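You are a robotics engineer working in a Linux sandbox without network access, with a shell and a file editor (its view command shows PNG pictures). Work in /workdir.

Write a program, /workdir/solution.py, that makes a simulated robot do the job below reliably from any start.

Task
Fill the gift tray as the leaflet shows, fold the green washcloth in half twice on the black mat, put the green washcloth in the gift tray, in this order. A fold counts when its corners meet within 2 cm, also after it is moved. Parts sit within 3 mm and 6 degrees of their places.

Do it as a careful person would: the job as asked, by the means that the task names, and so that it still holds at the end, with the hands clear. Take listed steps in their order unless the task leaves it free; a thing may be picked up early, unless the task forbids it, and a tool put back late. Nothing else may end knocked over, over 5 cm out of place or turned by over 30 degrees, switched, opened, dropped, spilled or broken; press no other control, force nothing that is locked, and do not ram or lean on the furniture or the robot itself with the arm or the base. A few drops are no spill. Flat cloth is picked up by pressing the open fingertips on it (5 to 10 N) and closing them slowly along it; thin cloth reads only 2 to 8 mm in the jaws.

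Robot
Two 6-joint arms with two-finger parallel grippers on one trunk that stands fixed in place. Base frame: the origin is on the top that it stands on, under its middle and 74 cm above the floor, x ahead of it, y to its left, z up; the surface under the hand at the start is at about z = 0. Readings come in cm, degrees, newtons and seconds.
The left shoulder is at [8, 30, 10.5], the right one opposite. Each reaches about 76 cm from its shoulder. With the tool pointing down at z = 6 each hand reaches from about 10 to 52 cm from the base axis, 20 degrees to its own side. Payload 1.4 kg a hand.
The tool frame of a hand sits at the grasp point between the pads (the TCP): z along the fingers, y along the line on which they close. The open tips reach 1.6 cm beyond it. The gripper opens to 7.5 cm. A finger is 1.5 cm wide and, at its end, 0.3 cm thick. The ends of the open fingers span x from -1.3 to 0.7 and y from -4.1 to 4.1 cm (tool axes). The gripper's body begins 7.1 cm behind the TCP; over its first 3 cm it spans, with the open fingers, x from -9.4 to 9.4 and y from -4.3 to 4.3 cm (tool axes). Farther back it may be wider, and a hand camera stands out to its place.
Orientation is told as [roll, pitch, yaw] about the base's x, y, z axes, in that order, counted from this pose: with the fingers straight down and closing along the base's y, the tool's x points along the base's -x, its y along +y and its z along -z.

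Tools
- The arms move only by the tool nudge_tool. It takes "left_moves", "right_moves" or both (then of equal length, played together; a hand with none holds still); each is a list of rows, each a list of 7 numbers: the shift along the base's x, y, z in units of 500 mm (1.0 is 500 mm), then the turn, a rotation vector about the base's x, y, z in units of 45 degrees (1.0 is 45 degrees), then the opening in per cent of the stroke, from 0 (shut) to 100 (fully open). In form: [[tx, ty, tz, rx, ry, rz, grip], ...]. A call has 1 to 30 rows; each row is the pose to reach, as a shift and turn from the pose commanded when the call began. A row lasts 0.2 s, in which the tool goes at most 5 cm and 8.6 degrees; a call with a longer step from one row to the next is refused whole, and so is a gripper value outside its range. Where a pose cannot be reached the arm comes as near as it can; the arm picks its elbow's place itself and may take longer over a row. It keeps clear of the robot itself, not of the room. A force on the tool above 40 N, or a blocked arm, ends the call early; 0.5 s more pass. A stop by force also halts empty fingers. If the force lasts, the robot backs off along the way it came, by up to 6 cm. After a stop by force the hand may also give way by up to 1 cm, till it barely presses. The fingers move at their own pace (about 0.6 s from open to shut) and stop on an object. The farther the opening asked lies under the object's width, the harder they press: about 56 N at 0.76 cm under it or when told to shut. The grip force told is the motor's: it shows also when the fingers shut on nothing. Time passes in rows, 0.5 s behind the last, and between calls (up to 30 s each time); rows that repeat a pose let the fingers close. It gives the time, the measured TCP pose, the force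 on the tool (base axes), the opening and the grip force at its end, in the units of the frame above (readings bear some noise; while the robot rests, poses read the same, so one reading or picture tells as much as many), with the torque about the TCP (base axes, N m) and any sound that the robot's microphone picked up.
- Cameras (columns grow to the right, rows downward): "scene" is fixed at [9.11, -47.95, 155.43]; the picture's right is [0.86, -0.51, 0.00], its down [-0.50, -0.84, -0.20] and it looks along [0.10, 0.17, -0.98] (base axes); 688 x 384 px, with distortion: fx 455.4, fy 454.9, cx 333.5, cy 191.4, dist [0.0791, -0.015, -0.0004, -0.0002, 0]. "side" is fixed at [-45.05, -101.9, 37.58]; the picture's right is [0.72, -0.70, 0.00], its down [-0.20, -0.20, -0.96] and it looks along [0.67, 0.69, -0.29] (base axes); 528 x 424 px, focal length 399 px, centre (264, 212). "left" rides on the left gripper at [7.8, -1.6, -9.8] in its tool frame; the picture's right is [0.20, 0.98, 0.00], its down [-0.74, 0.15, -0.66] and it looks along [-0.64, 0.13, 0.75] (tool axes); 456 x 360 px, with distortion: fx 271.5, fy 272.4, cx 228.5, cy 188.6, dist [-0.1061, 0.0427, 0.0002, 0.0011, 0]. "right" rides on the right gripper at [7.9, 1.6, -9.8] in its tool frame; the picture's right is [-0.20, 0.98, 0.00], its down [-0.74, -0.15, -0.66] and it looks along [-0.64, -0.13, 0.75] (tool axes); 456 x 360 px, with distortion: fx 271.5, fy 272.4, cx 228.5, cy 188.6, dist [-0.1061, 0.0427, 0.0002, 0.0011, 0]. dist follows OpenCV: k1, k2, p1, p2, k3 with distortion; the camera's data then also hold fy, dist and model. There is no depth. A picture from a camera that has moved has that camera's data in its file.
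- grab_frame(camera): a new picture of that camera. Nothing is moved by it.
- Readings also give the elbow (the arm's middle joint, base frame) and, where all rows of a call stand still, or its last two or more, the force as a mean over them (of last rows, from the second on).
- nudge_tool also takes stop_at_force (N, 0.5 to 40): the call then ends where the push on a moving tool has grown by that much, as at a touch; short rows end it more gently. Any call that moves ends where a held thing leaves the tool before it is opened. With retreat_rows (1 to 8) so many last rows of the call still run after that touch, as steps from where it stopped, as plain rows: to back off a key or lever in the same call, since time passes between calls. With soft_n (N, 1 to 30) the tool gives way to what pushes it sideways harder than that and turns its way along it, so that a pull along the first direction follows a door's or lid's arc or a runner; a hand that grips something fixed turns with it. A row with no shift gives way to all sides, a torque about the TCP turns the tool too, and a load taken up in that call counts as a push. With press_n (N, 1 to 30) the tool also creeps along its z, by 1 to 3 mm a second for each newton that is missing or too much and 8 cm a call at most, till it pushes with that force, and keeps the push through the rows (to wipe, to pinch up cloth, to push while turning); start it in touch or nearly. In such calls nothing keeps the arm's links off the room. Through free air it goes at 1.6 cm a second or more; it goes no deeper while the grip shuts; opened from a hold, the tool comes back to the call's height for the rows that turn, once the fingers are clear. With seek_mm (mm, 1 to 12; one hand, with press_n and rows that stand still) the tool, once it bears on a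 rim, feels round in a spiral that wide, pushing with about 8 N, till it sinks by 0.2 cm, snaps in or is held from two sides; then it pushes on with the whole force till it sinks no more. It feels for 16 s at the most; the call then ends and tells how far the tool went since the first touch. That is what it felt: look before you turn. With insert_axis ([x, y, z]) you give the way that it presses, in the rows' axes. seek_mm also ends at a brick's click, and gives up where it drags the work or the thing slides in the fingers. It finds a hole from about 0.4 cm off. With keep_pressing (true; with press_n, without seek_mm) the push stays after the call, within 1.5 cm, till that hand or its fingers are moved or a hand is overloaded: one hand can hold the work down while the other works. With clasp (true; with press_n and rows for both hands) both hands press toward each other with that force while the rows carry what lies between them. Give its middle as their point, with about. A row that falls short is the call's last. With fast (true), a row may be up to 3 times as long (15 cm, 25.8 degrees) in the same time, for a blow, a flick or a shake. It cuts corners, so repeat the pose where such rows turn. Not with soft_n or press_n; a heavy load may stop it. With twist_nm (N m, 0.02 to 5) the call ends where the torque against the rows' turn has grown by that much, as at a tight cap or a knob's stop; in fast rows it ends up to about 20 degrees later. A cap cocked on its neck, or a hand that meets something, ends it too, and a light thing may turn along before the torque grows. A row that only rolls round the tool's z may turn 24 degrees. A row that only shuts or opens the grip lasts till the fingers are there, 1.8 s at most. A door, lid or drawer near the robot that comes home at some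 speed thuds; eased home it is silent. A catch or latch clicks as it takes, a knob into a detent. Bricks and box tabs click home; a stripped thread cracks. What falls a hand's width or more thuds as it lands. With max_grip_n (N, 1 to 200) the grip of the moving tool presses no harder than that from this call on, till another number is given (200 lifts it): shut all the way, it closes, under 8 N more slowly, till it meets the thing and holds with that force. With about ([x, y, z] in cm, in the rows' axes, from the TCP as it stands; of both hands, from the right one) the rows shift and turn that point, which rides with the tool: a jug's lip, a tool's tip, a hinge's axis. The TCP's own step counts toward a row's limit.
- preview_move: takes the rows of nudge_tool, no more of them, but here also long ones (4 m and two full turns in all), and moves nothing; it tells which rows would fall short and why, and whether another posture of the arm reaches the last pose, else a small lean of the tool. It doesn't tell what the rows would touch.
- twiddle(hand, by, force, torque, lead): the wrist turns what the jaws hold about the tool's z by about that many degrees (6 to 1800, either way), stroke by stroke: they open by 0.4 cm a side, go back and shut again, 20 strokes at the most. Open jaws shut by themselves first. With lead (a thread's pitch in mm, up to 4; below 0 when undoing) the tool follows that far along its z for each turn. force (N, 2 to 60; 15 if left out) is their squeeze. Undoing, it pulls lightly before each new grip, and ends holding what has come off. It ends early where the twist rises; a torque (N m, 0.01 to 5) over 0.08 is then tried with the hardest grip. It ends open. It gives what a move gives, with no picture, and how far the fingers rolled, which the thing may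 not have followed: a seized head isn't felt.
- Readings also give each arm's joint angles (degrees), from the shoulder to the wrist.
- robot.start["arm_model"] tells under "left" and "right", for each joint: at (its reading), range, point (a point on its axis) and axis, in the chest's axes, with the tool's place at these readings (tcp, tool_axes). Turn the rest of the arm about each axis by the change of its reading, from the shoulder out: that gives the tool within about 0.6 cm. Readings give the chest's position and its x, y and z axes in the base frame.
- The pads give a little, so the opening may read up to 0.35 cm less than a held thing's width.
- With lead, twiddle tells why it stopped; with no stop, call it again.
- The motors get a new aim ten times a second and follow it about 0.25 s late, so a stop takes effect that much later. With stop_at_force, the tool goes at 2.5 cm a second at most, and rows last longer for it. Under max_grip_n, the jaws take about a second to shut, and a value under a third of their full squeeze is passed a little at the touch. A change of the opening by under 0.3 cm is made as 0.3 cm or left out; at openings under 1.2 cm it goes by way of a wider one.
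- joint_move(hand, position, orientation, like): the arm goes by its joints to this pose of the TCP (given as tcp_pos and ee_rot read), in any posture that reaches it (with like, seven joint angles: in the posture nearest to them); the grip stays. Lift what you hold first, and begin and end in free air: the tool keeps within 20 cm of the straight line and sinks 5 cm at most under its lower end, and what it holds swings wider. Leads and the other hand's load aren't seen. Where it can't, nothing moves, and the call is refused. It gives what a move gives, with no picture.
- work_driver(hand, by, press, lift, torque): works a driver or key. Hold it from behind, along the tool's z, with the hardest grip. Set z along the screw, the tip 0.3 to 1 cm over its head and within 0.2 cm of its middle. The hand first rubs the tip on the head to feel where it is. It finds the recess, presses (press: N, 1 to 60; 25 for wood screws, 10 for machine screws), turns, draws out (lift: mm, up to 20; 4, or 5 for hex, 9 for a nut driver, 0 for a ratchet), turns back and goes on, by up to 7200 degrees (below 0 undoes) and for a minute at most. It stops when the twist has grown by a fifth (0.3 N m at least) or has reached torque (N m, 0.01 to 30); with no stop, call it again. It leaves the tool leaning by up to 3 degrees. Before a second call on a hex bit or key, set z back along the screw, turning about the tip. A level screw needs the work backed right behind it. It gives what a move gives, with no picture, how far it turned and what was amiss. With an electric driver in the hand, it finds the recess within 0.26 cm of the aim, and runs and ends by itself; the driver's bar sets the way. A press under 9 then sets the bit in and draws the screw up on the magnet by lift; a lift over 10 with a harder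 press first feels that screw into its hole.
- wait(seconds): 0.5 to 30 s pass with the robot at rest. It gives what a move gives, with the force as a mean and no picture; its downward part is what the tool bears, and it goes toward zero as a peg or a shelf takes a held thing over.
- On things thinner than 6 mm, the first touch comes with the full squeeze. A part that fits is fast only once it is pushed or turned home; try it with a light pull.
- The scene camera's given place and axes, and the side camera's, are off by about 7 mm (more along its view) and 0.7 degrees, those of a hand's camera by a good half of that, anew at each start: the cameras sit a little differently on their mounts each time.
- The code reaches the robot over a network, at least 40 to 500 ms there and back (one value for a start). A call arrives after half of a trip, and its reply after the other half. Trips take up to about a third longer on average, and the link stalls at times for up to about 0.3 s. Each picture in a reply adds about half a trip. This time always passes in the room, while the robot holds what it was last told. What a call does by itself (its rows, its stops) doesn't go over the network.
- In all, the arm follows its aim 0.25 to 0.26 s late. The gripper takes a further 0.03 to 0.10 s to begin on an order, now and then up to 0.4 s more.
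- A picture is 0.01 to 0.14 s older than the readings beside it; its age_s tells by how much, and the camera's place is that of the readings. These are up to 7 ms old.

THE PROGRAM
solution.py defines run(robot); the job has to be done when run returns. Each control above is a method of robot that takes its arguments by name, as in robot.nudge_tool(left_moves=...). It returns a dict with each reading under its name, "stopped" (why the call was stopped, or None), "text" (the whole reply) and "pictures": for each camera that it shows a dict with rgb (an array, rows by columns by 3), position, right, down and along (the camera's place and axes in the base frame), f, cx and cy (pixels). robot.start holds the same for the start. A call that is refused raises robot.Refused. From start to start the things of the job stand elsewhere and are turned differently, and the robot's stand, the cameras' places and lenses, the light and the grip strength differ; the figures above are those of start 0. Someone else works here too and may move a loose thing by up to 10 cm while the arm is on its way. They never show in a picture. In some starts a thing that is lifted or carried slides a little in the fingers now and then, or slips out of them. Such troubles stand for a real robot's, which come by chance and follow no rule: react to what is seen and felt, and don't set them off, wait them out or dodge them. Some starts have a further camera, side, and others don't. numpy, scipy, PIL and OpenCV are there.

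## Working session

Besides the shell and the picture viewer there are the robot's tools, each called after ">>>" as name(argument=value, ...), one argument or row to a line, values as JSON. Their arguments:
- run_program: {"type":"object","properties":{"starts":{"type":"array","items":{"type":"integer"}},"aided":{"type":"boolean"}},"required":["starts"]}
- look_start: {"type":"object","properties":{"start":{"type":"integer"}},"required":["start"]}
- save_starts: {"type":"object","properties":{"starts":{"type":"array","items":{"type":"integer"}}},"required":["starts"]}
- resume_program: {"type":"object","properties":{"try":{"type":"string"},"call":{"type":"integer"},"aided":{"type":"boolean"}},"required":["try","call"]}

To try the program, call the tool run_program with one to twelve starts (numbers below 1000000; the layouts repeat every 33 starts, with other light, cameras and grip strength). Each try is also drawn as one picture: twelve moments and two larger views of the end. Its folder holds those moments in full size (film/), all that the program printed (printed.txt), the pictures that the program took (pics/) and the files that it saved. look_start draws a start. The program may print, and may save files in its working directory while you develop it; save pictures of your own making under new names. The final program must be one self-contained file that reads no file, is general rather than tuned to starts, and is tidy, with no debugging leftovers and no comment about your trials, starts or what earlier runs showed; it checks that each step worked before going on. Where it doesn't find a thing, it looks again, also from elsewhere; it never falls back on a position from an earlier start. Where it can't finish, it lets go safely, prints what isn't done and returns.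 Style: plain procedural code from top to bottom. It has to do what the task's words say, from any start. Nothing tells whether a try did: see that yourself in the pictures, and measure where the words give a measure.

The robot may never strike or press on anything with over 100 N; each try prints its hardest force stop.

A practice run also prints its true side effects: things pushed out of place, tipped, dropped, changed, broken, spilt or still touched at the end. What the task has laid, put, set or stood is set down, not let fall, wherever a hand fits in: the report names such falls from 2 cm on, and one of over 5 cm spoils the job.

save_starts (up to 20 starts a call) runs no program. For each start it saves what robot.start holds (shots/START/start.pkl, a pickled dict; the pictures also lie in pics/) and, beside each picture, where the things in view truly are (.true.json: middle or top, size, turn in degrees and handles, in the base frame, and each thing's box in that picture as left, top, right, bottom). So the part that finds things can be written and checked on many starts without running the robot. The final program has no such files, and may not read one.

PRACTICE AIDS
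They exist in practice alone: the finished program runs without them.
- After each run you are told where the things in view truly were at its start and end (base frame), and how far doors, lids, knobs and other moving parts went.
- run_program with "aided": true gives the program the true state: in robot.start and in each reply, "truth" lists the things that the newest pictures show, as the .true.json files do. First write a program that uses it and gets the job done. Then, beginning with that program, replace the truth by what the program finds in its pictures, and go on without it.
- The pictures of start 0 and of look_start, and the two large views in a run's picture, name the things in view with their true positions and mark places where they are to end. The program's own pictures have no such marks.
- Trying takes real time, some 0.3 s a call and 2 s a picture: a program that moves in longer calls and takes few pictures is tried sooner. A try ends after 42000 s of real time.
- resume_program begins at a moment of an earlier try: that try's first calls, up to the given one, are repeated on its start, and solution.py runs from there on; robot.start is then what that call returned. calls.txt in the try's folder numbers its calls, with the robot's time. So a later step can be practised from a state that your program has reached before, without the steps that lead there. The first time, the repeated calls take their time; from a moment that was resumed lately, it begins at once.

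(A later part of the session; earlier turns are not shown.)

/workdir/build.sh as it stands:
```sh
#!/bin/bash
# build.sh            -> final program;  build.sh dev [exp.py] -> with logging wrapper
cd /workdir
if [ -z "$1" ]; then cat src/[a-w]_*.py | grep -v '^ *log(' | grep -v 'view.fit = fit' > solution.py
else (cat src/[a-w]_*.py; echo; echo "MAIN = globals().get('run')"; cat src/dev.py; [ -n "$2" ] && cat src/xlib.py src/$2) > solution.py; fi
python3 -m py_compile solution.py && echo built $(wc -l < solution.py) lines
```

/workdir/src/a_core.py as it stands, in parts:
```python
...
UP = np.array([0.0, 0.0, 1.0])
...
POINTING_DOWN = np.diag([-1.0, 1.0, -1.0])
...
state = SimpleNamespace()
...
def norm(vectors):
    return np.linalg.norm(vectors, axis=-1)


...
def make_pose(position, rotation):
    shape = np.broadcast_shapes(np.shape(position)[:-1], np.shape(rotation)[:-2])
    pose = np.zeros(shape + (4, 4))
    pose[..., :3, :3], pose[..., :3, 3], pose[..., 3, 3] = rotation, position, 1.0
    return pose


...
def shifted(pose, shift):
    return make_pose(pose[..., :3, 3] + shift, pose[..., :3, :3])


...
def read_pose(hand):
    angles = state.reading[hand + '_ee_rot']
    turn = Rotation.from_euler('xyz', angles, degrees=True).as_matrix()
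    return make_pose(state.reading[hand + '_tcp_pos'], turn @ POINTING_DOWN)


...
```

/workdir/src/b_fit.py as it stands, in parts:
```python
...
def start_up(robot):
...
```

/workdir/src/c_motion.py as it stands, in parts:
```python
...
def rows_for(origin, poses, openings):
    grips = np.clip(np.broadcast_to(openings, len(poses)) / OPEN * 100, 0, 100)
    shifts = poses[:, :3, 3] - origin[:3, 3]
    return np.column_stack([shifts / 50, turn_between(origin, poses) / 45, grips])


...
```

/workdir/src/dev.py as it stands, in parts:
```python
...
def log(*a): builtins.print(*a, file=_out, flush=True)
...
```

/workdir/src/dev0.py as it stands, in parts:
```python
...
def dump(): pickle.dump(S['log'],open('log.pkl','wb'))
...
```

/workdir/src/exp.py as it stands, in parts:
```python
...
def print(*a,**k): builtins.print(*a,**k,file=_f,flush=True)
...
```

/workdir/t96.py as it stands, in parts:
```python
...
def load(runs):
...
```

```bash
cd /workdir && cat > t106.py <<'E'
import pickle, numpy as np, glob, sys
from scipy.spatial.transform import Rotation as R
np.set_printoptions(precision=1,suppress=True,linewidth=200)
tot=0
for f in sorted(glob.glob('runs/0[1-9]*/log.pkl')):
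    run=int(f.split('/')[1][:3])
    if run<int(sys.argv[1]): continue
    L=pickle.load(open(f,'rb'))
    last=L[0]['start']; who=''
    for e in L[1:]:
        if e['kind']=='pic': who=e['who']; continue
        for h in ('left','right'):
            if h+'_moves' in e['args'] and 'press_n' not in e['args']:
                tot+=1
                r=np.array(e['args'][h+'_moves'])[-1]
                dp=np.array(e['r'][h+'_tcp_pos'])-last[h+'_tcp_pos']-r[:3]*50
                dr=(R.from_euler('xyz',e['r'][h+'_ee_rot'],degrees=True)*(R.from_rotvec(r[3:6]*45,degrees=True)*R.from_euler('xyz',last[h+'_ee_rot'],degrees=True)).inv()).magnitude()*57.3
                if (np.linalg.norm(dp)>3 or dr>8) and not e['r']['stopped']:
                    print(f.split('/')[1],e['n'],h,len(e['args'][h+'_moves']),'dp',dp,'dr %.0f'%dr,'from',last[h+'_tcp_pos'],last[h+'_ee_rot'],'to',e['r'][h+'_tcp_pos'],'j',np.array(e['r'][h+'_joint angles']),who,e['extra'][:150])
        last=e['r']
print(tot)
E
time python3 t106.py 14
```

```text
014_start19 204 right 4 dp [-0.3 -1.  -5. ] dr 4 from [42.95, 19.66, 1.88] [5.7, -40.9, 68.1] to [42.77, 18.6, 3.89] j [ 49.4  60.7   0.   38.6  44.2  73.3 -15.3] dev_look<spread_out<take_cloth 
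014_start19 231 right 4 dp [-0.2 -0.9 -4. ] dr 4 from [43.04, 19.81, 1.88] [5.7, -43.7, 68.6] to [42.95, 18.8, 4.86] j [ 49.2  60.9   0.   36.5  45.2  72.2 -15.2] dev_look<spread_out<take_cloth 
014_start19 257 right 4 dp [-0.3 -1.1 -4.8] dr 5 from [43.19, 20.24, 1.82] [5.6, -44.5, 68.6] to [42.96, 19.04, 4.04] j [ 49.2  61.5   0.   37.1  44.   72.2 -15. ] dev_look<spread_out<take_cloth 
014_start19 279 right 12 dp [-0.6 -0.3 -3.1] dr 3 from [42.06, 20.46, 1.85] [4.5, -44.6, 69.4] to [26.26, 19.27, 6.05] j [ 67.3  52.9   0.   42.9  63.1  80.9 -31.6] hover<take_cloth<first_fold 
014_start24 214 right 12 dp [-0.2 -0.4 -3.8] dr 3 from [41.85, 18.7, 2.35] [10.9, -44.5, 64.4] to [25.61, 17.67, 5.7] j [ 66.1  47.6   0.   53.1  58.7  78.3 -28. ] hover<take_cloth<first_fold 
015_start30 55 right 16 dp [ 2.1 -3.2  1.5] dr 10 from [37.22, -42.92, 8.2] [-0.8, -9.8, 1.1] to [33.23, -74.06, 9.59] j [-58.4  58.    0.   24.3  78.1  89.1  -1.8] shows_at<set_down<seat 
015_start30 57 right 8 dp [-1.5  2.6 -0.8] dr 8 from [33.23, -74.06, 9.59] [0.2, -19.6, -56.5] to [38.73, -58.77, 7.42] j [-42.4  39.    0.   62.8  68.5  89.6   9.3] close_in<take<seat 
015_start46 172 right 12 dp [-0.6 -0.5 -3.6] dr 3 from [40.52, 19.87, 2.39] [9.5, -39.5, 64.0] to [25.04, 19.15, 5.77] j [ 67.6  53.    0.   43.   63.7  79.6 -25.8] hover<take_cloth<first_fold 
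016_start43 154 right 5 dp [-2.   2.6  3.1] dr 2 from [15.59, -52.34, 5.21] [-0.7, -43.1, -57.5] to [15.59, -52.34, 5.21] j [-70.6 -35.    0.  153.2  19.3  81.9  -9.6] close_in<take<MAIN 
016_start43 155 right 2 dp [-2.   2.7  3.1] dr 2 from [15.59, -52.34, 5.21] [-0.7, -43.0, -57.6] to [15.59, -52.33, 5.21] j [-70.6 -35.    0.  153.2  19.3  81.9  -9.6] close_in<take<MAIN 
016_start43 156 right 2 dp [-2.   2.7  3.1] dr 2 from [15.59, -52.33, 5.21] [-0.7, -43.0, -57.6] to [15.59, -52.33, 5.21] j [-70.6 -35.    0.  153.2  19.3  81.9  -9.6] close_in<take<MAIN 
016_start43 157 right 2 dp [-2.   2.7  3.1] dr 2 from [15.59, -52.33, 5.21] [-0.7, -43.0, -57.6] to [15.59, -52.33, 5.2] j [-70.6 -35.    0.  153.2  19.3  81.9  -9.6] close_in<take<MAIN 
016_start43 161 right 12 dp [ 1.3 -3.1 -5.7] dr 50 from [14.34, -50.3, 7.21] [-0.9, -43.1, -57.1] to [14.39, -50.24, 7.53] j [-72.6 -43.7   0.  150.8  30.7  80.3 -11.5] close_in<take<MAIN 
016_start43 167 right 5 dp [-1.7  2.4  2.9] dr 1 from [15.92, -52.55, 5.0] [-0.9, -42.6, -56.9] to [15.93, -52.54, 4.99] j [-69.8 -33.3   0.  152.8  18.6  82.2  -9.6] close_in<take<MAIN 
017_start50 168 right 17 dp [ 3.5 -2.7  1.6] dr 26 from [23.23, -68.29, 10.25] [0.8, -41.6, -66.5] to [38.71, -53.16, 8.12] j [-37.   46.4   0.   50.5  87.3  86.8   3.7] see_held<take<topple 
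017_start50 169 right 5 dp [ 2.9 -2.3  3.5] dr 26 from [38.71, -53.16, 8.12] [2.9, 4.4, -40.7] to [38.57, -53.12, 7.87] j [-37.1  46.7   0.   50.6  87.4  86.8   3.6] see_held<take<topple 
017_start51 65 right 20 dp [ 6.4 -4.9  2.7] dr 28 from [32.76, -69.06, 10.71] [-0.4, -44.5, -76.0] to [48.65, -52.72, 7.04] j [-36.2  62.3   0.   24.8  88.2  74.7  35.1] see_held<take<topple 
017_start51 66 right 8 dp [ 5.  -3.9  3.8] dr 24 from [48.65, -52.72, 7.04] [15.3, 4.8, -70.0] to [47.59, -51.97, 6.26] j [-36.2  60.4   0.   30.6  87.5  74.7  35.4] see_held<take<topple 
022_start112 177 right 12 dp [-0.6 -0.3 -3.9] dr 3 from [40.71, 19.86, 2.4] [9.5, -39.7, 64.7] to [25.08, 19.31, 5.42] j [ 67.6  53.4   0.   43.1  63.2  79.3 -25.8] dev_look<close_on<take_cloth 
022_start112 186 right 7 dp [-3.  -1.2 -2.8] dr 9 from [20.51, 19.76, 3.67] [0.5, -19.4, 109.2] to [17.49, 18.53, 7.88] j [ 74.   55.4   0.   33.1  78.8  73.3 -34.7] dev_look<fold_over<first_fold 
022_start118 203 right 12 dp [-0.8 -0.5 -4. ] dr 4 from [41.62, 19.86, 1.95] [4.4, -41.1, 68.1] to [25.48, 18.94, 5.16] j [ 68.2  53.9   0.   42.7  64.1  82.5 -28.2] dev_look<close_on<take_cloth 
022_start123 202 right 4 dp [-0.3 -0.7 -4. ] dr 4 from [42.47, 18.77, 2.52] [9.5, -38.8, 65.9] to [42.26, 17.88, 5.52] j [ 48.6  60.5   0.   35.   49.5  70.8 -14.3] dev_look<spread_out<take_cloth 
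022_start123 226 right 11 dp [-0.7 -0.2 -3.4] dr 3 from [40.5, 19.13, 2.48] [9.4, -38.9, 65.3] to [25.56, 18.26, 6.15] j [ 66.5  54.7   0.   38.8  68.8  78.  -29.6] dev_look<close_on<take_cloth 
022_start145 172 right 12 dp [-0.6 -0.4 -3.4] dr 3 from [40.55, 19.66, 2.41] [9.3, -39.5, 64.4] to [24.94, 19.11, 5.89] j [ 67.6  54.6   0.   39.7  66.4  79.3 -25.8] dev_look<close_on<take_cloth 
022_start145 181 right 7 dp [-2.6 -0.7 -2.3] dr 7 from [19.91, 19.81, 3.74] [1.1, -19.4, 109.4] to [17.3, 19.08, 8.44] j [ 74.6  55.6   0.   31.4  78.8  74.2 -34.6] dev_look<fold_over<first_fold 
022_start151 197 right 12 dp [-0.5 -0.3 -3.5] dr 3 from [41.2, 19.83, 1.92] [5.2, -40.5, 67.8] to [25.81, 19.19, 5.39] j [ 68.1  53.1   0.   43.8  62.6  82.7 -28.7] dev_look<close_on<take_cloth 
022_start156 211 right 4 dp [-0.5 -1.1 -3.6] dr 5 from [43.29, 18.93, 2.37] [9.2, -43.5, 65.3] to [42.78, 17.65, 5.75] j [ 47.9  58.4   0.   39.1  46.1  70.1 -13.6] dev_look<spread_out<take_cloth 
022_start156 235 right 12 dp [-0.5 -0.2 -3.1] dr 3 from [40.55, 19.34, 2.46] [9.4, -38.9, 64.9] to [25.61, 18.52, 6.33] j [ 66.7  52.    0.   43.6  64.7  78.6 -29.4] dev_look<close_on<take_cloth 
022_start178 172 right 12 dp [-0.3 -0.2 -3.3] dr 2 from [40.49, 19.82, 2.44] [9.4, -39.3, 64.5] to [25.19, 19.29, 6.05] j [ 67.5  53.7   0.   41.2  64.8  79.4 -26.1] dev_look<close_on<take_cloth 
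022_start178 181 right 7 dp [-2.4 -1.4 -2.8] dr 7 from [19.88, 19.86, 3.84] [1.0, -19.1, 109.0] to [17.44, 18.5, 8.03] j [ 74.5  52.8   0.   37.5  75.8  75.  -34.1] dev_look<fold_over<first_fold 
022_start189 195 right 11 dp [-0.4 -0.6 -3.7] dr 4 from [41.07, 18.96, 2.49] [9.5, -42.0, 65.3] to [25.72, 17.81, 5.87] j [ 66.3  51.6   0.   45.2  64.7  78.8 -28.4] dev_look<close_on<take_cloth 
022_start79 192 right 4 dp [-0.7 -1.  -3.6] dr 4 from [42.27, 19.57, 2.27] [9.4, -43.5, 63.8] to [41.65, 18.41, 5.71] j [ 49.2  57.7   0.   40.5  45.1  70.9 -11.5] dev_look<spread_out<take_cloth 
022_start79 215 right 12 dp [-0.6 -0.3 -3. ] dr 3 from [40.28, 20.11, 2.39] [9.9, -42.2, 63.7] to [24.96, 19.41, 6.4] j [ 67.6  52.6   0.   42.6  63.8  78.8 -27.1] dev_look<close_on<take_cloth 
022_start85 226 right 12 dp [-0.9 -0.4 -4. ] dr 3 from [41.53, 19.87, 1.95] [4.4, -41.0, 68.6] to [25.53, 19.1, 5.19] j [ 68.   52.9   0.   44.6  62.5  81.7 -29.2] dev_look<close_on<take_cloth 
022_start85 235 right 7 dp [-2.  -0.1 -2.5] dr 5 from [21.3, 19.3, 3.57] [-1.5, -15.6, 112.8] to [19.31, 19.22, 8.12] j [ 74.1  54.3   0.   34.5  75.7  78.2 -39.1] dev_look<fold_over<first_fold 
022_start90 196 right 11 dp [-0.4 -0.5 -3.8] dr 3 from [41.41, 18.86, 2.44] [9.4, -38.7, 65.6] to [25.65, 17.74, 5.74] j [ 66.3  52.3   0.   44.1  65.7  78.8 -28.1] dev_look<close_on<take_cloth 
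023_start112 30 right 12 dp [-0.9 -0.6 -3.9] dr 4 from [40.86, 19.82, 2.33] [9.6, -43.2, 64.2] to [24.44, 18.82, 5.29] j [ 68.   53.8   0.   42.4  65.3  79.3 -25.6] dev_look<close_on<take_cloth 
023_start118 43 right 12 dp [-1.  -0.3 -3.9] dr 4 from [41.54, 19.78, 1.94] [3.6, -41.6, 69.0] to [24.96, 18.63, 4.93] j [ 68.4  54.7   0.   41.3  66.3  81.8 -28.7] dev_look<close_on<take_cloth 
023_start123 32 right 4 dp [-0.4 -1.  -3.7] dr 4 from [42.82, 18.78, 2.32] [10.3, -45.4, 64.8] to [42.4, 17.69, 5.65] j [ 47.7  55.4   0.   45.8  41.   68.5 -13.4] dev_look<spread_out<take_cloth 
023_start123 56 right 11 dp [-0.8 -0.2 -3.2] dr 3 from [40.79, 19.33, 2.52] [9.0, -41.8, 65.2] to [25.29, 18.26, 6.19] j [ 66.5  52.1   0.   43.7  65.5  77.2 -29.5] dev_look<close_on<take_cloth 
023_start123 65 right 7 dp [-2.3 -1.2 -2.1] dr 7 from [19.76, 18.62, 3.8] [1.0, -19.2, 112.1] to [17.47, 17.44, 8.74] j [ 73.9  54.7   0.   32.3  82.2  73.7 -37.3] dev_look<fold_over<first_fold 
023_start145 30 right 12 dp [-0.7 -0.2 -3.2] dr 3 from [40.74, 20.02, 2.47] [9.4, -43.4, 64.1] to [24.73, 19.28, 5.94] j [ 67.8  53.4   0.   41.9  64.6  79.  -25.7] dev_look<close_on<take_cloth 
023_start145 39 right 7 dp [-2.1 -1.6 -2.8] dr 8 from [21.04, 19.74, 3.76] [1.0, -19.3, 109.7] to [18.95, 18.15, 7.92] j [ 72.8  54.6   0.   34.4  78.1  74.7 -35.9] dev_look<fold_over<first_fold 
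023_start151 30 right 12 dp [-0.7 -0.4 -3.8] dr 4 from [41.44, 19.77, 1.95] [4.2, -41.3, 68.5] to [25.47, 18.81, 5.02] j [ 68.   55.4   0.   39.9  66.6  82.  -29. ] dev_look<close_on<take_cloth 
023_start156 29 right 11 dp [-0.4 -0.6 -3.6] dr 4 from [41.11, 18.72, 2.47] [9.5, -41.7, 65.4] to [25.67, 17.6, 5.71] j [ 66.1  51.2   0.   46.2  64.4  78.3 -28.7] dev_look<close_on<take_cloth 
023_start178 30 right 12 dp [-0.6 -0.3 -3.2] dr 3 from [40.64, 19.38, 2.44] [9.7, -38.9, 64.9] to [24.81, 19.0, 6.0] j [ 67.7  53.9   0.   40.9  66.   79.4 -26. ] dev_look<close_on<take_cloth 
023_start184 30 right 12 dp [-1.1 -0.3 -3.9] dr 4 from [41.84, 19.72, 1.98] [3.8, -41.7, 68.8] to [25.35, 18.85, 5.09] j [ 68.1  53.3   0.   43.9  63.6  81.8 -28.8] dev_look<close_on<take_cloth 
023_start184 39 right 7 dp [-1.3  0.1 -2.9] dr 4 from [21.82, 19.18, 3.76] [-1.1, -15.5, 112.6] to [20.55, 19.24, 7.88] j [ 72.9  55.    0.   33.8  75.4  78.5 -39.7] dev_look<fold_over<first_fold 
023_start189 29 right 12 dp [-0.6 -0.7 -4.3] dr 4 from [41.21, 18.87, 2.42] [10.0, -42.4, 65.4] to [25.39, 17.57, 5.0] j [ 66.5  50.6   0.   48.9  62.4  78.8 -28.2] dev_look<close_on<take_cloth 
023_start79 28 right 12 dp [-1.  -0.7 -4.2] dr 4 from [41.23, 19.99, 2.31] [8.5, -44.3, 64.9] to [24.46, 18.72, 5.03] j [ 67.8  54.2   0.   42.3  65.6  78.7 -26.2] dev_look<close_on<take_cloth 
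023_start79 37 right 7 dp [-2.9  0.  -2.3] dr 6 from [21.1, 19.24, 3.7] [1.4, -18.3, 109.2] to [18.19, 19.25, 8.38] j [ 73.5  54.1   0.   34.6  76.   73.5 -35.3] dev_look<fold_over<first_fold 
023_start85 27 right 12 dp [-1.1 -0.2 -4.2] dr 4 from [41.84, 19.83, 1.97] [3.7, -41.3, 69.0] to [24.95, 18.94, 4.93] j [ 68.5  55.2   0.   40.5  66.3  81.8 -28.7] dev_look<close_on<take_cloth 
023_start90 30 right 11 dp [-0.9 -0.3 -3.9] dr 4 from [41.28, 18.44, 2.36] [9.5, -44.5, 65.1] to [25.07, 17.64, 5.3] j [ 66.5  49.2   0.   50.9  61.   77.8 -28.5] dev_look<close_on<take_cloth 
024_start112 30 right 12 dp [-0.6 -0.3 -3.9] dr 4 from [41.33, 20.28, 2.32] [11.1, -45.6, 63.9] to [24.48, 19.62, 5.3] j [ 68.3  53.8   0.   42.7  63.3  79.6 -25. ] dev_look<close_on<take_cloth 
024_start118 35 right 4 dp [-0.1 -1.  -4.6] dr 4 from [42.97, 19.9, 1.84] [5.6, -43.8, 68.0] to [42.82, 18.78, 4.24] j [ 49.3  59.5   0.   40.6  42.2  72.7 -14.4] dev_look<spread_out<take_cloth 
024_start118 61 right 4 dp [-0.6 -1.1 -4.5] dr 5 from [43.21, 20.97, 1.79] [4.3, -44.8, 69.1] to [42.57, 19.82, 4.26] j [ 50.1  60.5   0.   39.2  41.3  72.6 -14.5] dev_look<spread_out<take_cloth 
024_start118 90 right 4 dp [-0.6 -0.9 -4.2] dr 5 from [42.67, 21.17, 1.86] [4.8, -44.0, 69.4] to [42.06, 20.18, 4.59] j [ 50.7  62.1   0.   35.1  44.5  72.9 -14.4] dev_look<spread_out<take_cloth 
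024_start118 113 right 12 dp [-1.  -0.6 -4.1] dr 4 from [41.51, 21.83, 1.89] [4.6, -44.5, 69.8] to [25.79, 19.84, 4.88] j [ 67.6  54.5   0.   42.5  62.3  79.5 -32.4] dev_look<close_on<take_cloth 
024_start123 29 right 12 dp [-0.3 -0.4 -4.1] dr 3 from [41.8, 19.34, 2.35] [11.2, -45.0, 64.4] to [25.29, 18.34, 5.14] j [ 66.9  50.1   0.   49.8  60.   78.9 -27.5] dev_look<close_on<take_cloth 
024_start145 29 right 12 dp [-0.5 -0.7 -3.3] dr 4 from [40.84, 19.72, 2.4] [10.5, -42.5, 64.5] to [24.73, 18.67, 5.85] j [ 67.8  52.9   0.   42.8  65.3  79.9 -25.6] dev_look<close_on<take_cloth 
024_start151 28 right 11 dp [-0.5 -0.3 -3.7] dr 3 from [41.35, 19.49, 1.9] [4.6, -40.3, 68.7] to [25.44, 18.74, 5.2] j [ 68.   53.6   0.   43.   64.5  81.8 -29.2] dev_look<close_on<take_cloth 
024_start156 29 right 12 dp [-0.4 -0.7 -3.8] dr 4 from [41.55, 18.73, 2.36] [10.5, -45.1, 64.8] to [25.48, 17.41, 5.38] j [ 66.2  49.2   0.   50.7  61.3  78.5 -28. ] dev_look<close_on<take_cloth 
024_start178 30 right 12 dp [-0.5 -0.2 -3.2] dr 3 from [41.21, 19.4, 2.36] [10.5, -42.0, 64.6] to [24.46, 18.8, 5.94] j [ 67.9  52.8   0.   43.   65.1  79.1 -25.8] dev_look<close_on<take_cloth 
024_start184 30 right 11 dp [-0.4 -0.5 -3.1] dr 3 from [41.83, 19.31, 1.96] [4.8, -40.0, 68.4] to [25.45, 18.36, 5.97] j [ 67.8  53.9   0.   40.6  67.3  81.9 -29. ] dev_look<close_on<take_cloth 
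024_start189 30 right 12 dp [-0.4 -0.4 -3.4] dr 3 from [41.8, 18.78, 2.37] [10.4, -45.0, 65.6] to [25.21, 17.55, 5.91] j [ 66.5  47.7   0.   52.3  60.1  78.2 -28.3] dev_look<close_on<take_cloth 
024_start79 29 right 11 dp [-0.4 -0.2 -3.2] dr 3 from [41.07, 20.01, 2.4] [9.8, -41.6, 63.7] to [24.91, 19.73, 6.07] j [ 67.8  56.1   0.   36.6  67.3  78.9 -25.9] dev_look<close_on<take_cloth 
024_start85 27 right 11 dp [-0.1 -0.2 -3.5] dr 3 from [41.4, 20.48, 1.9] [4.7, -40.6, 68.9] to [25.83, 19.73, 5.5] j [ 67.7  53.9   0.   42.3  62.4  81.1 -28.6] dev_look<close_on<take_cloth 
024_start90 29 right 12 dp [-0.4 -0.4 -4.5] dr 4 from [41.34, 19.36, 2.33] [10.5, -44.9, 65.0] to [25.43, 18.38, 4.7] j [ 66.7  51.6   0.   47.9  61.3  78.6 -27.8] dev_look<close_on<take_cloth 
025_start112 30 right 12 dp [-0.6 -0.4 -3.3] dr 3 from [40.94, 19.74, 2.37] [10.1, -42.3, 64.2] to [24.78, 18.97, 5.86] j [ 67.6  53.    0.   42.9  64.5  78.8 -26. ] dev_look<close_on<take_cloth 
025_start118 45 right 12 dp [-0.5 -0.3 -3.2] dr 3 from [41.11, 19.44, 1.91] [4.9, -40.5, 68.2] to [25.44, 18.62, 5.61] j [ 68.   54.    0.   41.3  66.2  81.9 -29.1] dev_look<close_on<take_cloth 
025_start123 30 right 12 dp [-0.7 -0.5 -4.3] dr 4 from [41.63, 18.8, 2.32] [10.3, -45.3, 64.5] to [25.23, 17.6, 5.04] j [ 66.4  48.7   0.   52.6  59.5  78.2 -28.1] dev_look<close_on<take_cloth 
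025_start145 30 right 11 dp [-0.6 -0.6 -3.1] dr 4 from [40.96, 19.7, 2.38] [9.4, -42.1, 64.8] to [24.81, 18.76, 5.95] j [ 67.5  53.8   0.   41.   66.4  79.2 -25.5] dev_look<close_on<take_cloth 
025_start151 30 right 12 dp [-0.1 -0.7 -4.2] dr 4 from [41.42, 19.67, 1.89] [4.6, -40.4, 68.5] to [25.8, 18.31, 4.72] j [ 67.7  52.9   0.   45.3  63.2  82.7 -29.1] dev_look<close_on<take_cloth 
025_start156 28 right 12 dp [-0.4 -0.6 -3. ] dr 3 from [41.59, 18.84, 2.39] [10.5, -45.4, 64.8] to [25.63, 17.58, 6.25] j [ 66.1  49.1   0.   49.1  62.3  78.3 -28.7] dev_look<close_on<take_cloth 
025_start79 30 right 11 dp [-0.2 -0.4 -3.8] dr 3 from [40.71, 19.24, 2.32] [9.3, -42.2, 64.4] to [25.11, 18.77, 5.42] j [ 67.2  53.6   0.   42.6  64.9  79.  -26.1] dev_look<close_on<take_cloth 
026_start118 30 right 11 dp [-0.5 -0.2 -3.5] dr 3 from [40.91, 19.37, 1.94] [5.2, -39.8, 68.3] to [25.47, 18.82, 5.55] j [ 68.1  54.2   0.   41.   65.8  82.2 -28.9] dev_look<close_on<take_cloth 
026_start178 30 right 11 dp [-0.7 -0.4 -3.4] dr 3 from [40.58, 19.54, 2.39] [9.5, -41.6, 64.8] to [24.44, 18.85, 5.76] j [ 67.9  53.7   0.   41.7  65.9  79.  -26. ] dev_look<close_on<take_cloth 
026_start211 29 right 12 dp [-0.6 -0.4 -3.6] dr 3 from [40.53, 19.86, 2.36] [9.5, -42.9, 64.7] to [24.52, 18.91, 5.6] j [ 67.8  53.3   0.   42.8  64.9  79.  -25.7] dev_look<close_on<take_cloth 
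026_start217 28 right 12 dp [-0.6 -0.3 -3.8] dr 3 from [41.12, 19.43, 1.9] [4.6, -40.4, 68.5] to [25.37, 18.77, 5.22] j [ 68.1  54.1   0.   41.9  65.2  82.  -28.8] dev_look<close_on<take_cloth 
026_start222 28 right 11 dp [-0.7 -0.4 -3.9] dr 4 from [41.47, 18.72, 2.32] [9.8, -44.9, 65.2] to [25.2, 17.69, 5.41] j [ 66.7  48.9   0.   51.3  60.4  78.7 -27.5] dev_look<close_on<take_cloth 
026_start244 29 right 12 dp [-0.7 -0.5 -3.3] dr 3 from [40.62, 19.9, 2.39] [9.1, -43.1, 65.1] to [24.48, 18.8, 6.04] j [ 67.8  52.8   0.   42.6  65.4  78.7 -26.5] dev_look<close_on<take_cloth 
026_start250 30 right 12 dp [-0.3 -0.6 -4. ] dr 4 from [41.17, 19.59, 1.9] [5.3, -40.7, 68.4] to [25.47, 18.41, 5.0] j [ 68.1  52.7   0.   45.1  63.5  82.9 -28.8] dev_look<close_on<take_cloth 
026_start255 28 right 11 dp [-0.6 -0.4 -4. ] dr 3 from [41.31, 18.93, 2.34] [9.7, -44.9, 65.1] to [25.19, 17.68, 5.32] j [ 66.6  48.3   0.   52.6  59.4  78.3 -28. ] dev_look<close_on<take_cloth 
027_start283 30 right 12 dp [-0.6 -0.2 -3.3] dr 3 from [41.24, 19.58, 1.94] [4.7, -40.6, 68.2] to [25.28, 18.99, 5.76] j [ 68.3  54.    0.   41.   65.7  81.9 -29.2] dev_look<close_on<take_cloth 
027_start288 30 right 12 dp [-0.3 -0.6 -4.3] dr 4 from [41.4, 18.67, 2.3] [10.4, -45.2, 65.3] to [25.65, 17.63, 5.03] j [ 66.1  49.3   0.   51.3  60.1  78.3 -28.5] dev_look<close_on<take_cloth 
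027_start321 33 right 4 dp [-0.2 -1.  -3.5] dr 4 from [42.14, 18.79, 2.55] [10.7, -44.8, 64.9] to [41.98, 17.71, 6.05] j [ 48.2  54.6   0.   46.1  41.5  69.2 -12.8] dev_look<spread_out<take_cloth 
027_start321 57 right 11 dp [-0.4 -0.2 -3.2] dr 3 from [40.55, 19.22, 2.47] [9.7, -41.6, 65.8] to [25.47, 18.47, 6.06] j [ 66.8  52.7   0.   42.9  65.4  78.4 -29.6] dev_look<close_on<take_cloth 
027_start354 27 right 11 dp [-0.6 -0.3 -3.9] dr 3 from [41.34, 18.99, 2.38] [10.2, -44.7, 65.4] to [25.23, 18.0, 5.36] j [ 66.6  49.9   0.   49.6  61.1  78.  -28.1] dev_look<close_on<take_cloth 
028_start222 31 right 11 dp [-0.4 -0.1 -3.7] dr 3 from [41.09, 18.95, 2.39] [10.0, -44.6, 64.6] to [25.39, 17.91, 5.77] j [ 66.3  49.6   0.   49.3  61.5  77.8 -28.5] dev_look<close_on<take_cloth 
028_start255 29 right 12 dp [-0.5 -0.5 -3.1] dr 3 from [41.0, 19.01, 2.44] [9.8, -44.9, 64.8] to [25.31, 17.7, 6.27] j [ 66.4  49.1   0.   48.9  62.5  78.1 -28.2] dev_look<close_on<take_cloth 
028_start288 36 right 4 dp [-0.8 -0.9 -3. ] dr 4 from [42.98, 18.84, 2.32] [9.5, -45.8, 65.3] to [42.21, 17.81, 6.28] j [ 47.9  55.1   0.   45.   41.9  68.6 -13.2] dev_look<spread_out<take_cloth 
028_start288 60 right 11 dp [-0.3 -0.  -3.2] dr 2 from [40.29, 19.25, 2.49] [9.0, -38.4, 65.9] to [25.41, 18.4, 6.2] j [ 66.7  53.1   0.   41.7  66.6  77.7 -30.6] dev_look<close_on<take_cloth 
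028_start321 29 right 12 dp [-0.5 -0.4 -3.9] dr 4 from [41.42, 18.87, 2.35] [10.2, -45.2, 64.2] to [25.31, 17.68, 5.37] j [ 66.4  49.5   0.   50.2  61.3  78.2 -28.1] dev_look<close_on<take_cloth 
028_start354 29 right 12 dp [-0.5 -0.2 -3.5] dr 3 from [41.39, 18.84, 2.33] [10.3, -45.0, 65.0] to [25.27, 17.91, 5.81] j [ 66.5  49.5   0.   49.4  61.6  78.  -28.1] dev_look<close_on<take_cloth 
029_start151 30 right 12 dp [-0.7 -0.3 -3.3] dr 3 from [41.31, 19.21, 1.92] [5.1, -39.6, 68.2] to [25.34, 18.58, 5.47] j [ 67.9  53.7   0.   42.1  65.7  81.5 -29.4] dev_look<close_on<take_cloth 
029_start184 30 right 11 dp [-0.8 -0.3 -3.9] dr 3 from [40.9, 19.73, 1.97] [5.0, -39.9, 68.4] to [25.21, 18.83, 5.18] j [ 68.4  54.5   0.   41.3  65.7  82.3 -28.8] dev_look<close_on<take_cloth 
029_start217 30 right 12 dp [-0.6 -0.7 -3.5] dr 4 from [41.17, 19.56, 1.93] [5.4, -40.4, 68.2] to [25.46, 18.31, 5.48] j [ 68.   52.9   0.   43.5  65.1  82.6 -28.9] dev_look<close_on<take_cloth 
029_start217 59 right 12 dp [-0.9 -0.5 -3.7] dr 3 from [39.53, 21.72, 1.9] [4.6, -43.7, 70.1] to [25.27, 19.73, 5.31] j [ 67.9  54.6   0.   41.2  64.3  78.7 -34.5] dev_look<close_on<take_cloth 
029_start244 28 right 12 dp [-0.6 -0.3 -3.1] dr 3 from [40.75, 19.83, 2.45] [9.2, -42.9, 65.2] to [24.63, 18.98, 6.26] j [ 67.7  53.    0.   42.   65.4  78.6 -26.2] dev_look<close_on<take_cloth 
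029_start250 30 right 12 dp [-0.4 -0.1 -3.6] dr 2 from [41.1, 19.42, 1.9] [5.0, -40.4, 68.3] to [25.36, 18.85, 5.34] j [ 68.2  52.8   0.   44.3  63.4  82.2 -29.1] dev_look<close_on<take_cloth 
029_start255 30 right 12 dp [-0.9 -0.6 -4.1] dr 4 from [41.48, 19.02, 2.34] [9.5, -45.3, 64.7] to [25.03, 17.58, 5.14] j [ 66.5  49.5   0.   50.7  61.3  77.6 -28.3] dev_look<close_on<take_cloth 
029_start277 30 right 12 dp [-0.7 -0.2 -3.6] dr 3 from [40.75, 19.96, 2.45] [9.3, -42.7, 64.6] to [24.36, 19.1, 5.83] j [ 67.9  53.3   0.   42.3  65.   78.6 -25.6] dev_look<close_on<take_cloth 
029_start283 29 right 12 dp [-1.  -0.5 -3.9] dr 4 from [41.48, 19.77, 1.96] [4.2, -40.8, 68.6] to [25.13, 18.65, 5.15] j [ 68.3  55.2   0.   39.9  67.2  81.9 -29.2] dev_look<close_on<take_cloth 
029_start354 31 right 11 dp [-0.9 -0.5 -4.1] dr 4 from [41.65, 19.01, 2.37] [8.7, -45.8, 66.0] to [25.05, 17.76, 5.27] j [ 66.5  49.2   0.   51.   60.6  77.7 -27.9] dev_look<close_on<take_cloth 
036_start2026 177 right 12 dp [-0.5 -0.6 -3. ] dr 3 from [40.21, 19.8, 2.44] [9.9, -42.0, 64.3] to [25.03, 19.06, 6.42] j [ 67.6  51.6   0.   44.3  63.1  79.4 -26.2] dev_look<close_on<take_cloth 
045_start3055 30 right 12 dp [-0.6 -0.6 -3.3] dr 3 from [41.16, 19.88, 1.99] [4.3, -40.6, 68.3] to [25.47, 18.75, 5.76] j [ 68.   52.9   0.   43.1  64.5  82.1 -28.7] dev_look<close_on<take_cloth 
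045_start3060 29 right 12 dp [-0.7 -0.5 -3.9] dr 4 from [41.22, 18.93, 2.35] [10.1, -45.1, 64.9] to [25.23, 17.65, 5.49] j [ 66.4  49.4   0.   50.3  61.4  77.8 -28.2] dev_look<close_on<take_cloth 
045_start3082 29 right 11 dp [-0.9 -0.6 -3.2] dr 4 from [40.67, 19.84, 2.43] [9.1, -42.5, 65.2] to [24.56, 18.85, 6.02] j [ 67.7  54.9   0.   38.8  68.   78.6 -26.2] dev_look<close_on<take_cloth 
047_start445 75 right 13 dp [-2.3  0.6 -2.4] dr 40 from [26.18, -30.83, 5.71] [-0.7, -42.1, -13.2] to [26.19, -30.81, 6.13] j [  5.5 -47.2   0.  154.1  32.6 103.2  14.2] shows_at<set_down<park 
20564
real	0m24.495s
user	0m6.924s
sys	0m3.827s
```

```bash
cd /workdir && cat > t107.py <<'E'
import pickle, numpy as np, glob, sys
from scipy.spatial.transform import Rotation as R
np.set_printoptions(precision=1,suppress=True,linewidth=200)
rows=[]
for f in sorted(glob.glob('runs/0*/log.pkl')):
    run=int(f.split('/')[1][:3])
    if run<11: continue
    try: L=pickle.load(open(f,'rb'))
    except Exception: continue
    if L[0].get('kind')!='start': continue
    last=L[0]['start']; who=''
    for e in L[1:]:
        if e['kind']=='pic': who=e['who']; continue
        for h in ('left','right'):
            if h+'_moves' in e['args'] and 'press_n' not in e['args']:
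                m=np.array(e['args'][h+'_moves'])
                rows.append(dict(run=f.split('/')[1],n=e['n'],h=h,rows=m,p0=np.array(last[h+'_tcp_pos']),r0=np.array(last[h+'_ee_rot']),j0=np.array(last[h+'_joint angles']),
                  p=np.array(e['r'][h+'_tcp_pos']),r=np.array(e['r'][h+'_ee_rot']),j=np.array(e['r'][h+'_joint angles']),stopped=e['r']['stopped'],who=who,extra=e['extra'],F=np.array(e['r'][h+'_force'])))
        last=e['r']
pickle.dump(rows,open('moves.pkl','wb'))
print(len(rows)); st=L[0]['start']
print(np.array(st['arm_model']['right']['range']).T)
E
python3 t107.py; python3 - <<'E'
import pickle, numpy as np
np.set_printoptions(precision=1,suppress=True,linewidth=200)
M=pickle.load(open('/workdir/moves.pkl','rb'))
for m in M:
    if m['run']=='047_start445' and 121<=m['n']<=129: print(m['n'],m['p'],m['r'],m['j'],'asked',m['rows'][-1,:3]*50,'got',m['p']-m['p0'],m['F'],m['extra'])
J=np.array([m['j'] for m in M]); print(np.histogram(J[:,3],[0,120,130,135,140,143,146,148,150,152,154,160]))
E
```

```text
21976
[[-148.  -88.    0.    2.  -88.    2. -118.]
 [ 173.  118.    0.  175.   88.  178.  118.]]
121 [ 10.7 -41.5  10.1] [  -1.7   -3.9 -100.3] [-72.9 -27.3   0.  130.2  74.5  93.3  27.4] asked [-9.   0.5  1.4] got [-8.8  0.5  1.7] [-0.5 -1.2  1.7] 
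123 [ 10.3 -42.1   6.9] [  -1.2   -4.3 -100.5] [-75.1 -26.2   0.  136.8  66.   92.9  25.3] asked [-0.3 -0.8 -4.8] got [-0.4 -0.7 -3.2] [ 1.2 -0.2  2. ] 
124 [ 10.3 -42.1   6.7] [  -1.2   -4.2 -100.5] [-75.1 -26.1   0.  137.2  65.6  92.9  25.3] asked [ 0.  -0.1 -1.6] got [ 0.  -0.  -0.2] [0.8 0.1 0.8] 
125 [ 10.3 -42.1   6.6] [  -1.2   -4.2 -100.5] [-75.1 -26.1   0.  137.4  65.4  92.9  25.3] asked [ 0.  -0.1 -1.4] got [-0.  -0.  -0.1] [1.3 0.1 0.9] 
126 [ 10.3 -42.1   6.6] [  -1.2   -4.2 -100.5] [-75.1 -26.1   0.  137.4  65.4  92.9  25.3] asked [ 0.  -0.1 -1.3] got [0. 0. 0.] [0.7 0.8 1.3] 
127 [ 10.3 -42.1   6.6] [  -1.2   -4.3 -100.5] [-75.1 -26.1   0.  137.4  65.4  92.9  25.4] asked [0. 0. 0.] got [0. 0. 0.] [0.5 0.5 1.4] 
129 [ 38.1 -42.3  13.4] [ 0.  -1.8 -1.2] [-19.1  24.    0.   73.1  81.1  89.4 -17.9] asked [27.6 -0.1  7. ] got [27.8 -0.2  6.8] [0.3 0.  1.3] 
(array([16627,  2517,  1321,   751,   263,   238,   111,    28,    35,    34,    48]), array([  0, 120, 130, 135, 140, 143, 146, 148, 150, 152, 154, 160]))
```

```bash
cd /workdir && cat src/xlib.py | head -20; cat > src/x15.py <<'E'
# what does preview_move say near the base?
def read_of(p, rot): return make_pose(p, Rotation.from_euler('xyz', rot, degrees=True).as_matrix() @ POINTING_DOWN)
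def preview(poses):
    r = state.robot.preview_move(right_moves=np.round(rows_for(read_pose('right'), np.array(poses), 5.6), 5).tolist())
    return r
def MAIN(robot):
    start_up(robot)
    for p, rot in (([10.3, -42.1, 5.2], [-1.2, -4.2, -100.5]), ([10.3, -42.1, 7.2], [-1.2, -4.2, -100.5]), ([26.18, -30.83, 5.71], [-0.7, -42.1, -13.2]), ([26.18, -30.83, 8.71], [-0.7, -42.1, -13.2]), ([13.6, -49.6, 8.3], [-0.7, -43.1, -57.5])):
        g = read_of(p, rot)
        r = preview([shifted(g, 8 * UP), shifted(g, 4 * UP), g])
        log(p, rot, {k: v for k, v in r.items() if k != 'pictures'})
E
./build.sh dev x15.py
```

```text
def dev_setup(robot):
    start_up(robot)
    for h in SIDE: register_fingers(make_view(h, robot.start['pictures'][h]))
    global DY
    DY = dy = 30 if START % 33 in (13, 19, 24) else 0
    state.estimate[SLOT['tray']] = [28.8, -32 + dy, 0]; state.estimate[SLOT['mat']] = [29.8, 1.5 + dy, 0]
    u = unit(np.array([17, 0, 26.5])); state.leaflet = make_pose(np.array([55.7, -25 + dy, 13.3]), np.column_stack([np.cross([0, 1, 0], u), [0, 1, 0], u]))
    for t in true('votive glass') + sum([true(c + ' votive candle') for c in ('blue', 'purple', 'cream', 'pink')], []):
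        state.parts.append(SimpleNamespace(foot=np.r_[t['centre'][:2], 0], radius=t['size'][0] / 2, height=t['size'][2], wick=0))
    return dy
def mine(P): return apply(flat_pose(known('mat')) @ np.linalg.inv(flat_pose([29.8, 1.5 + DY, 0])), P)
def dev_calibrate():
    for k, (l, r) in enumerate([(((22, 17, 13), -30, 5), ((24, -16, 13), 30, 5)), (((38, 19, 12), -70, 10), ((36, -18, 13), 70, 15)), (((40, 15, 11), 0, 15), ((38, -12, 12), 10, 20))]):
        if DY: l, r = [(((26, 45, 13), 20, 5), ((22, 5, 13), 60, 10)), (((38, 45, 12), -40, 10), ((34, 0, 13), 70, 20)), (((38, 24, 11), 20, 15), ((24, 16, 12), 70, 25))][k]
        travel({'left': tool_pose(*l), 'right': tool_pose(*r)}, OPEN)
        for h in SIDE: register(look(h), sweep=45 if k == 0 else 0)
def cloth(tag, cams=('scene',)):
    TAG[0] = tag
    for c in cams: look(c)
    t = true('green washcloth')[0]; c = np.array(t['own_corners']); TAG[0] = ''
built 2215 lines
```

>>> run_program(
  starts=[445],
  aided=true,
)

```text
start 445: the program ran to its end; ended at 1 s after 5 calls; force stops 0; side effects: none; picture: runs/048_start445/film.png
truly, at the start (base frame, cm): votive glass middle [9.9, -68.8, 1.8], turned -145.0 degrees; pink votive candle middle [39.4, -61.2, 3.4], turned 155.0 degrees; votive glass middle [59.3, -62.5, 1.8], turned 94.0 degrees; cream votive candle middle [31.2, -67.2, 3.4], turned 0.0 degrees; votive glass middle [35.0, -52.3, 1.8], turned 35.0 degrees; purple votive candle middle [31.7, -60.4, 3.4], turned 140.0 degrees; votive glass middle [60.5, -54.0, 1.8], turned 159.0 degrees; blue votive candle middle [9.9, -42.6, 3.4], turned 119.0 degrees; green washcloth middle [29.9, 1.4, 0.6], its own corners [[14.9, 15.6, 0.6], [15.6, -12.5, 0.6], [44.0, -12.3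, 0.6], [43.3, 15.8, 0.6]], 100% lying open; black mat top [29.8, 1.5, 0.3], turned -90.0 degrees; gift tray top [28.8, -28.4, 0.6], turned -90.0 degrees; probe thermometer middle [9.4, -80.0, 0.9], turned 0.0 degrees; jar lid middle [12.2, -88.8, 8.4], turned -150.0 degrees; candle jar middle [12.2, -88.8, 4.5], turned -150.0 degrees; copper tray middle [9.5, -89.5, 0.7], turned -88.0 degrees; plastic beaker middle [4.9, -90.0, 3.5], turned -58.0 degrees
truly, at the end (base frame, cm): votive glass middle [9.9, -68.8, 1.8], turned -145.0 degrees; pink votive candle middle [39.4, -61.2, 3.4], turned 155.0 degrees; votive glass middle [59.3, -62.5, 1.8], turned 94.0 degrees; cream votive candle middle [31.2, -67.2, 3.4], turned 0.0 degrees; votive glass middle [35.0, -52.3, 1.8], turned 35.0 degrees; purple votive candle middle [31.7, -60.4, 3.4], turned 140.0 degrees; votive glass middle [60.5, -54.0, 1.8], turned 159.0 degrees; blue votive candle middle [9.9, -42.6, 3.4], turned 119.0 degrees; green washcloth middle [29.9, 1.4, 0.6], its own corners [[14.9, 15.6, 0.6], [15.6, -12.5, 0.6], [44.0, -12.3, 0.6], [43.3, 15.8, 0.6]], 100% lying open; black mat top [29.8, 1.5, 0.3], turned -90.0 degrees; gift tray top [28.8, -28.4, 0.6], turned -90.0 degrees; probe thermometer middle [9.4, -80.0, 0.9], turned 0.0 degrees; jar lid middle [12.2, -88.8, 8.4], turned -150.0 degrees; candle jar middle [12.2, -88.8, 4.5], turned -150.0 degrees; copper tray middle [9.5, -89.5, 0.7], turned -88.0 degrees; plastic beaker middle [4.9, -90.0, 3.5], turned -58.0 degrees
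```

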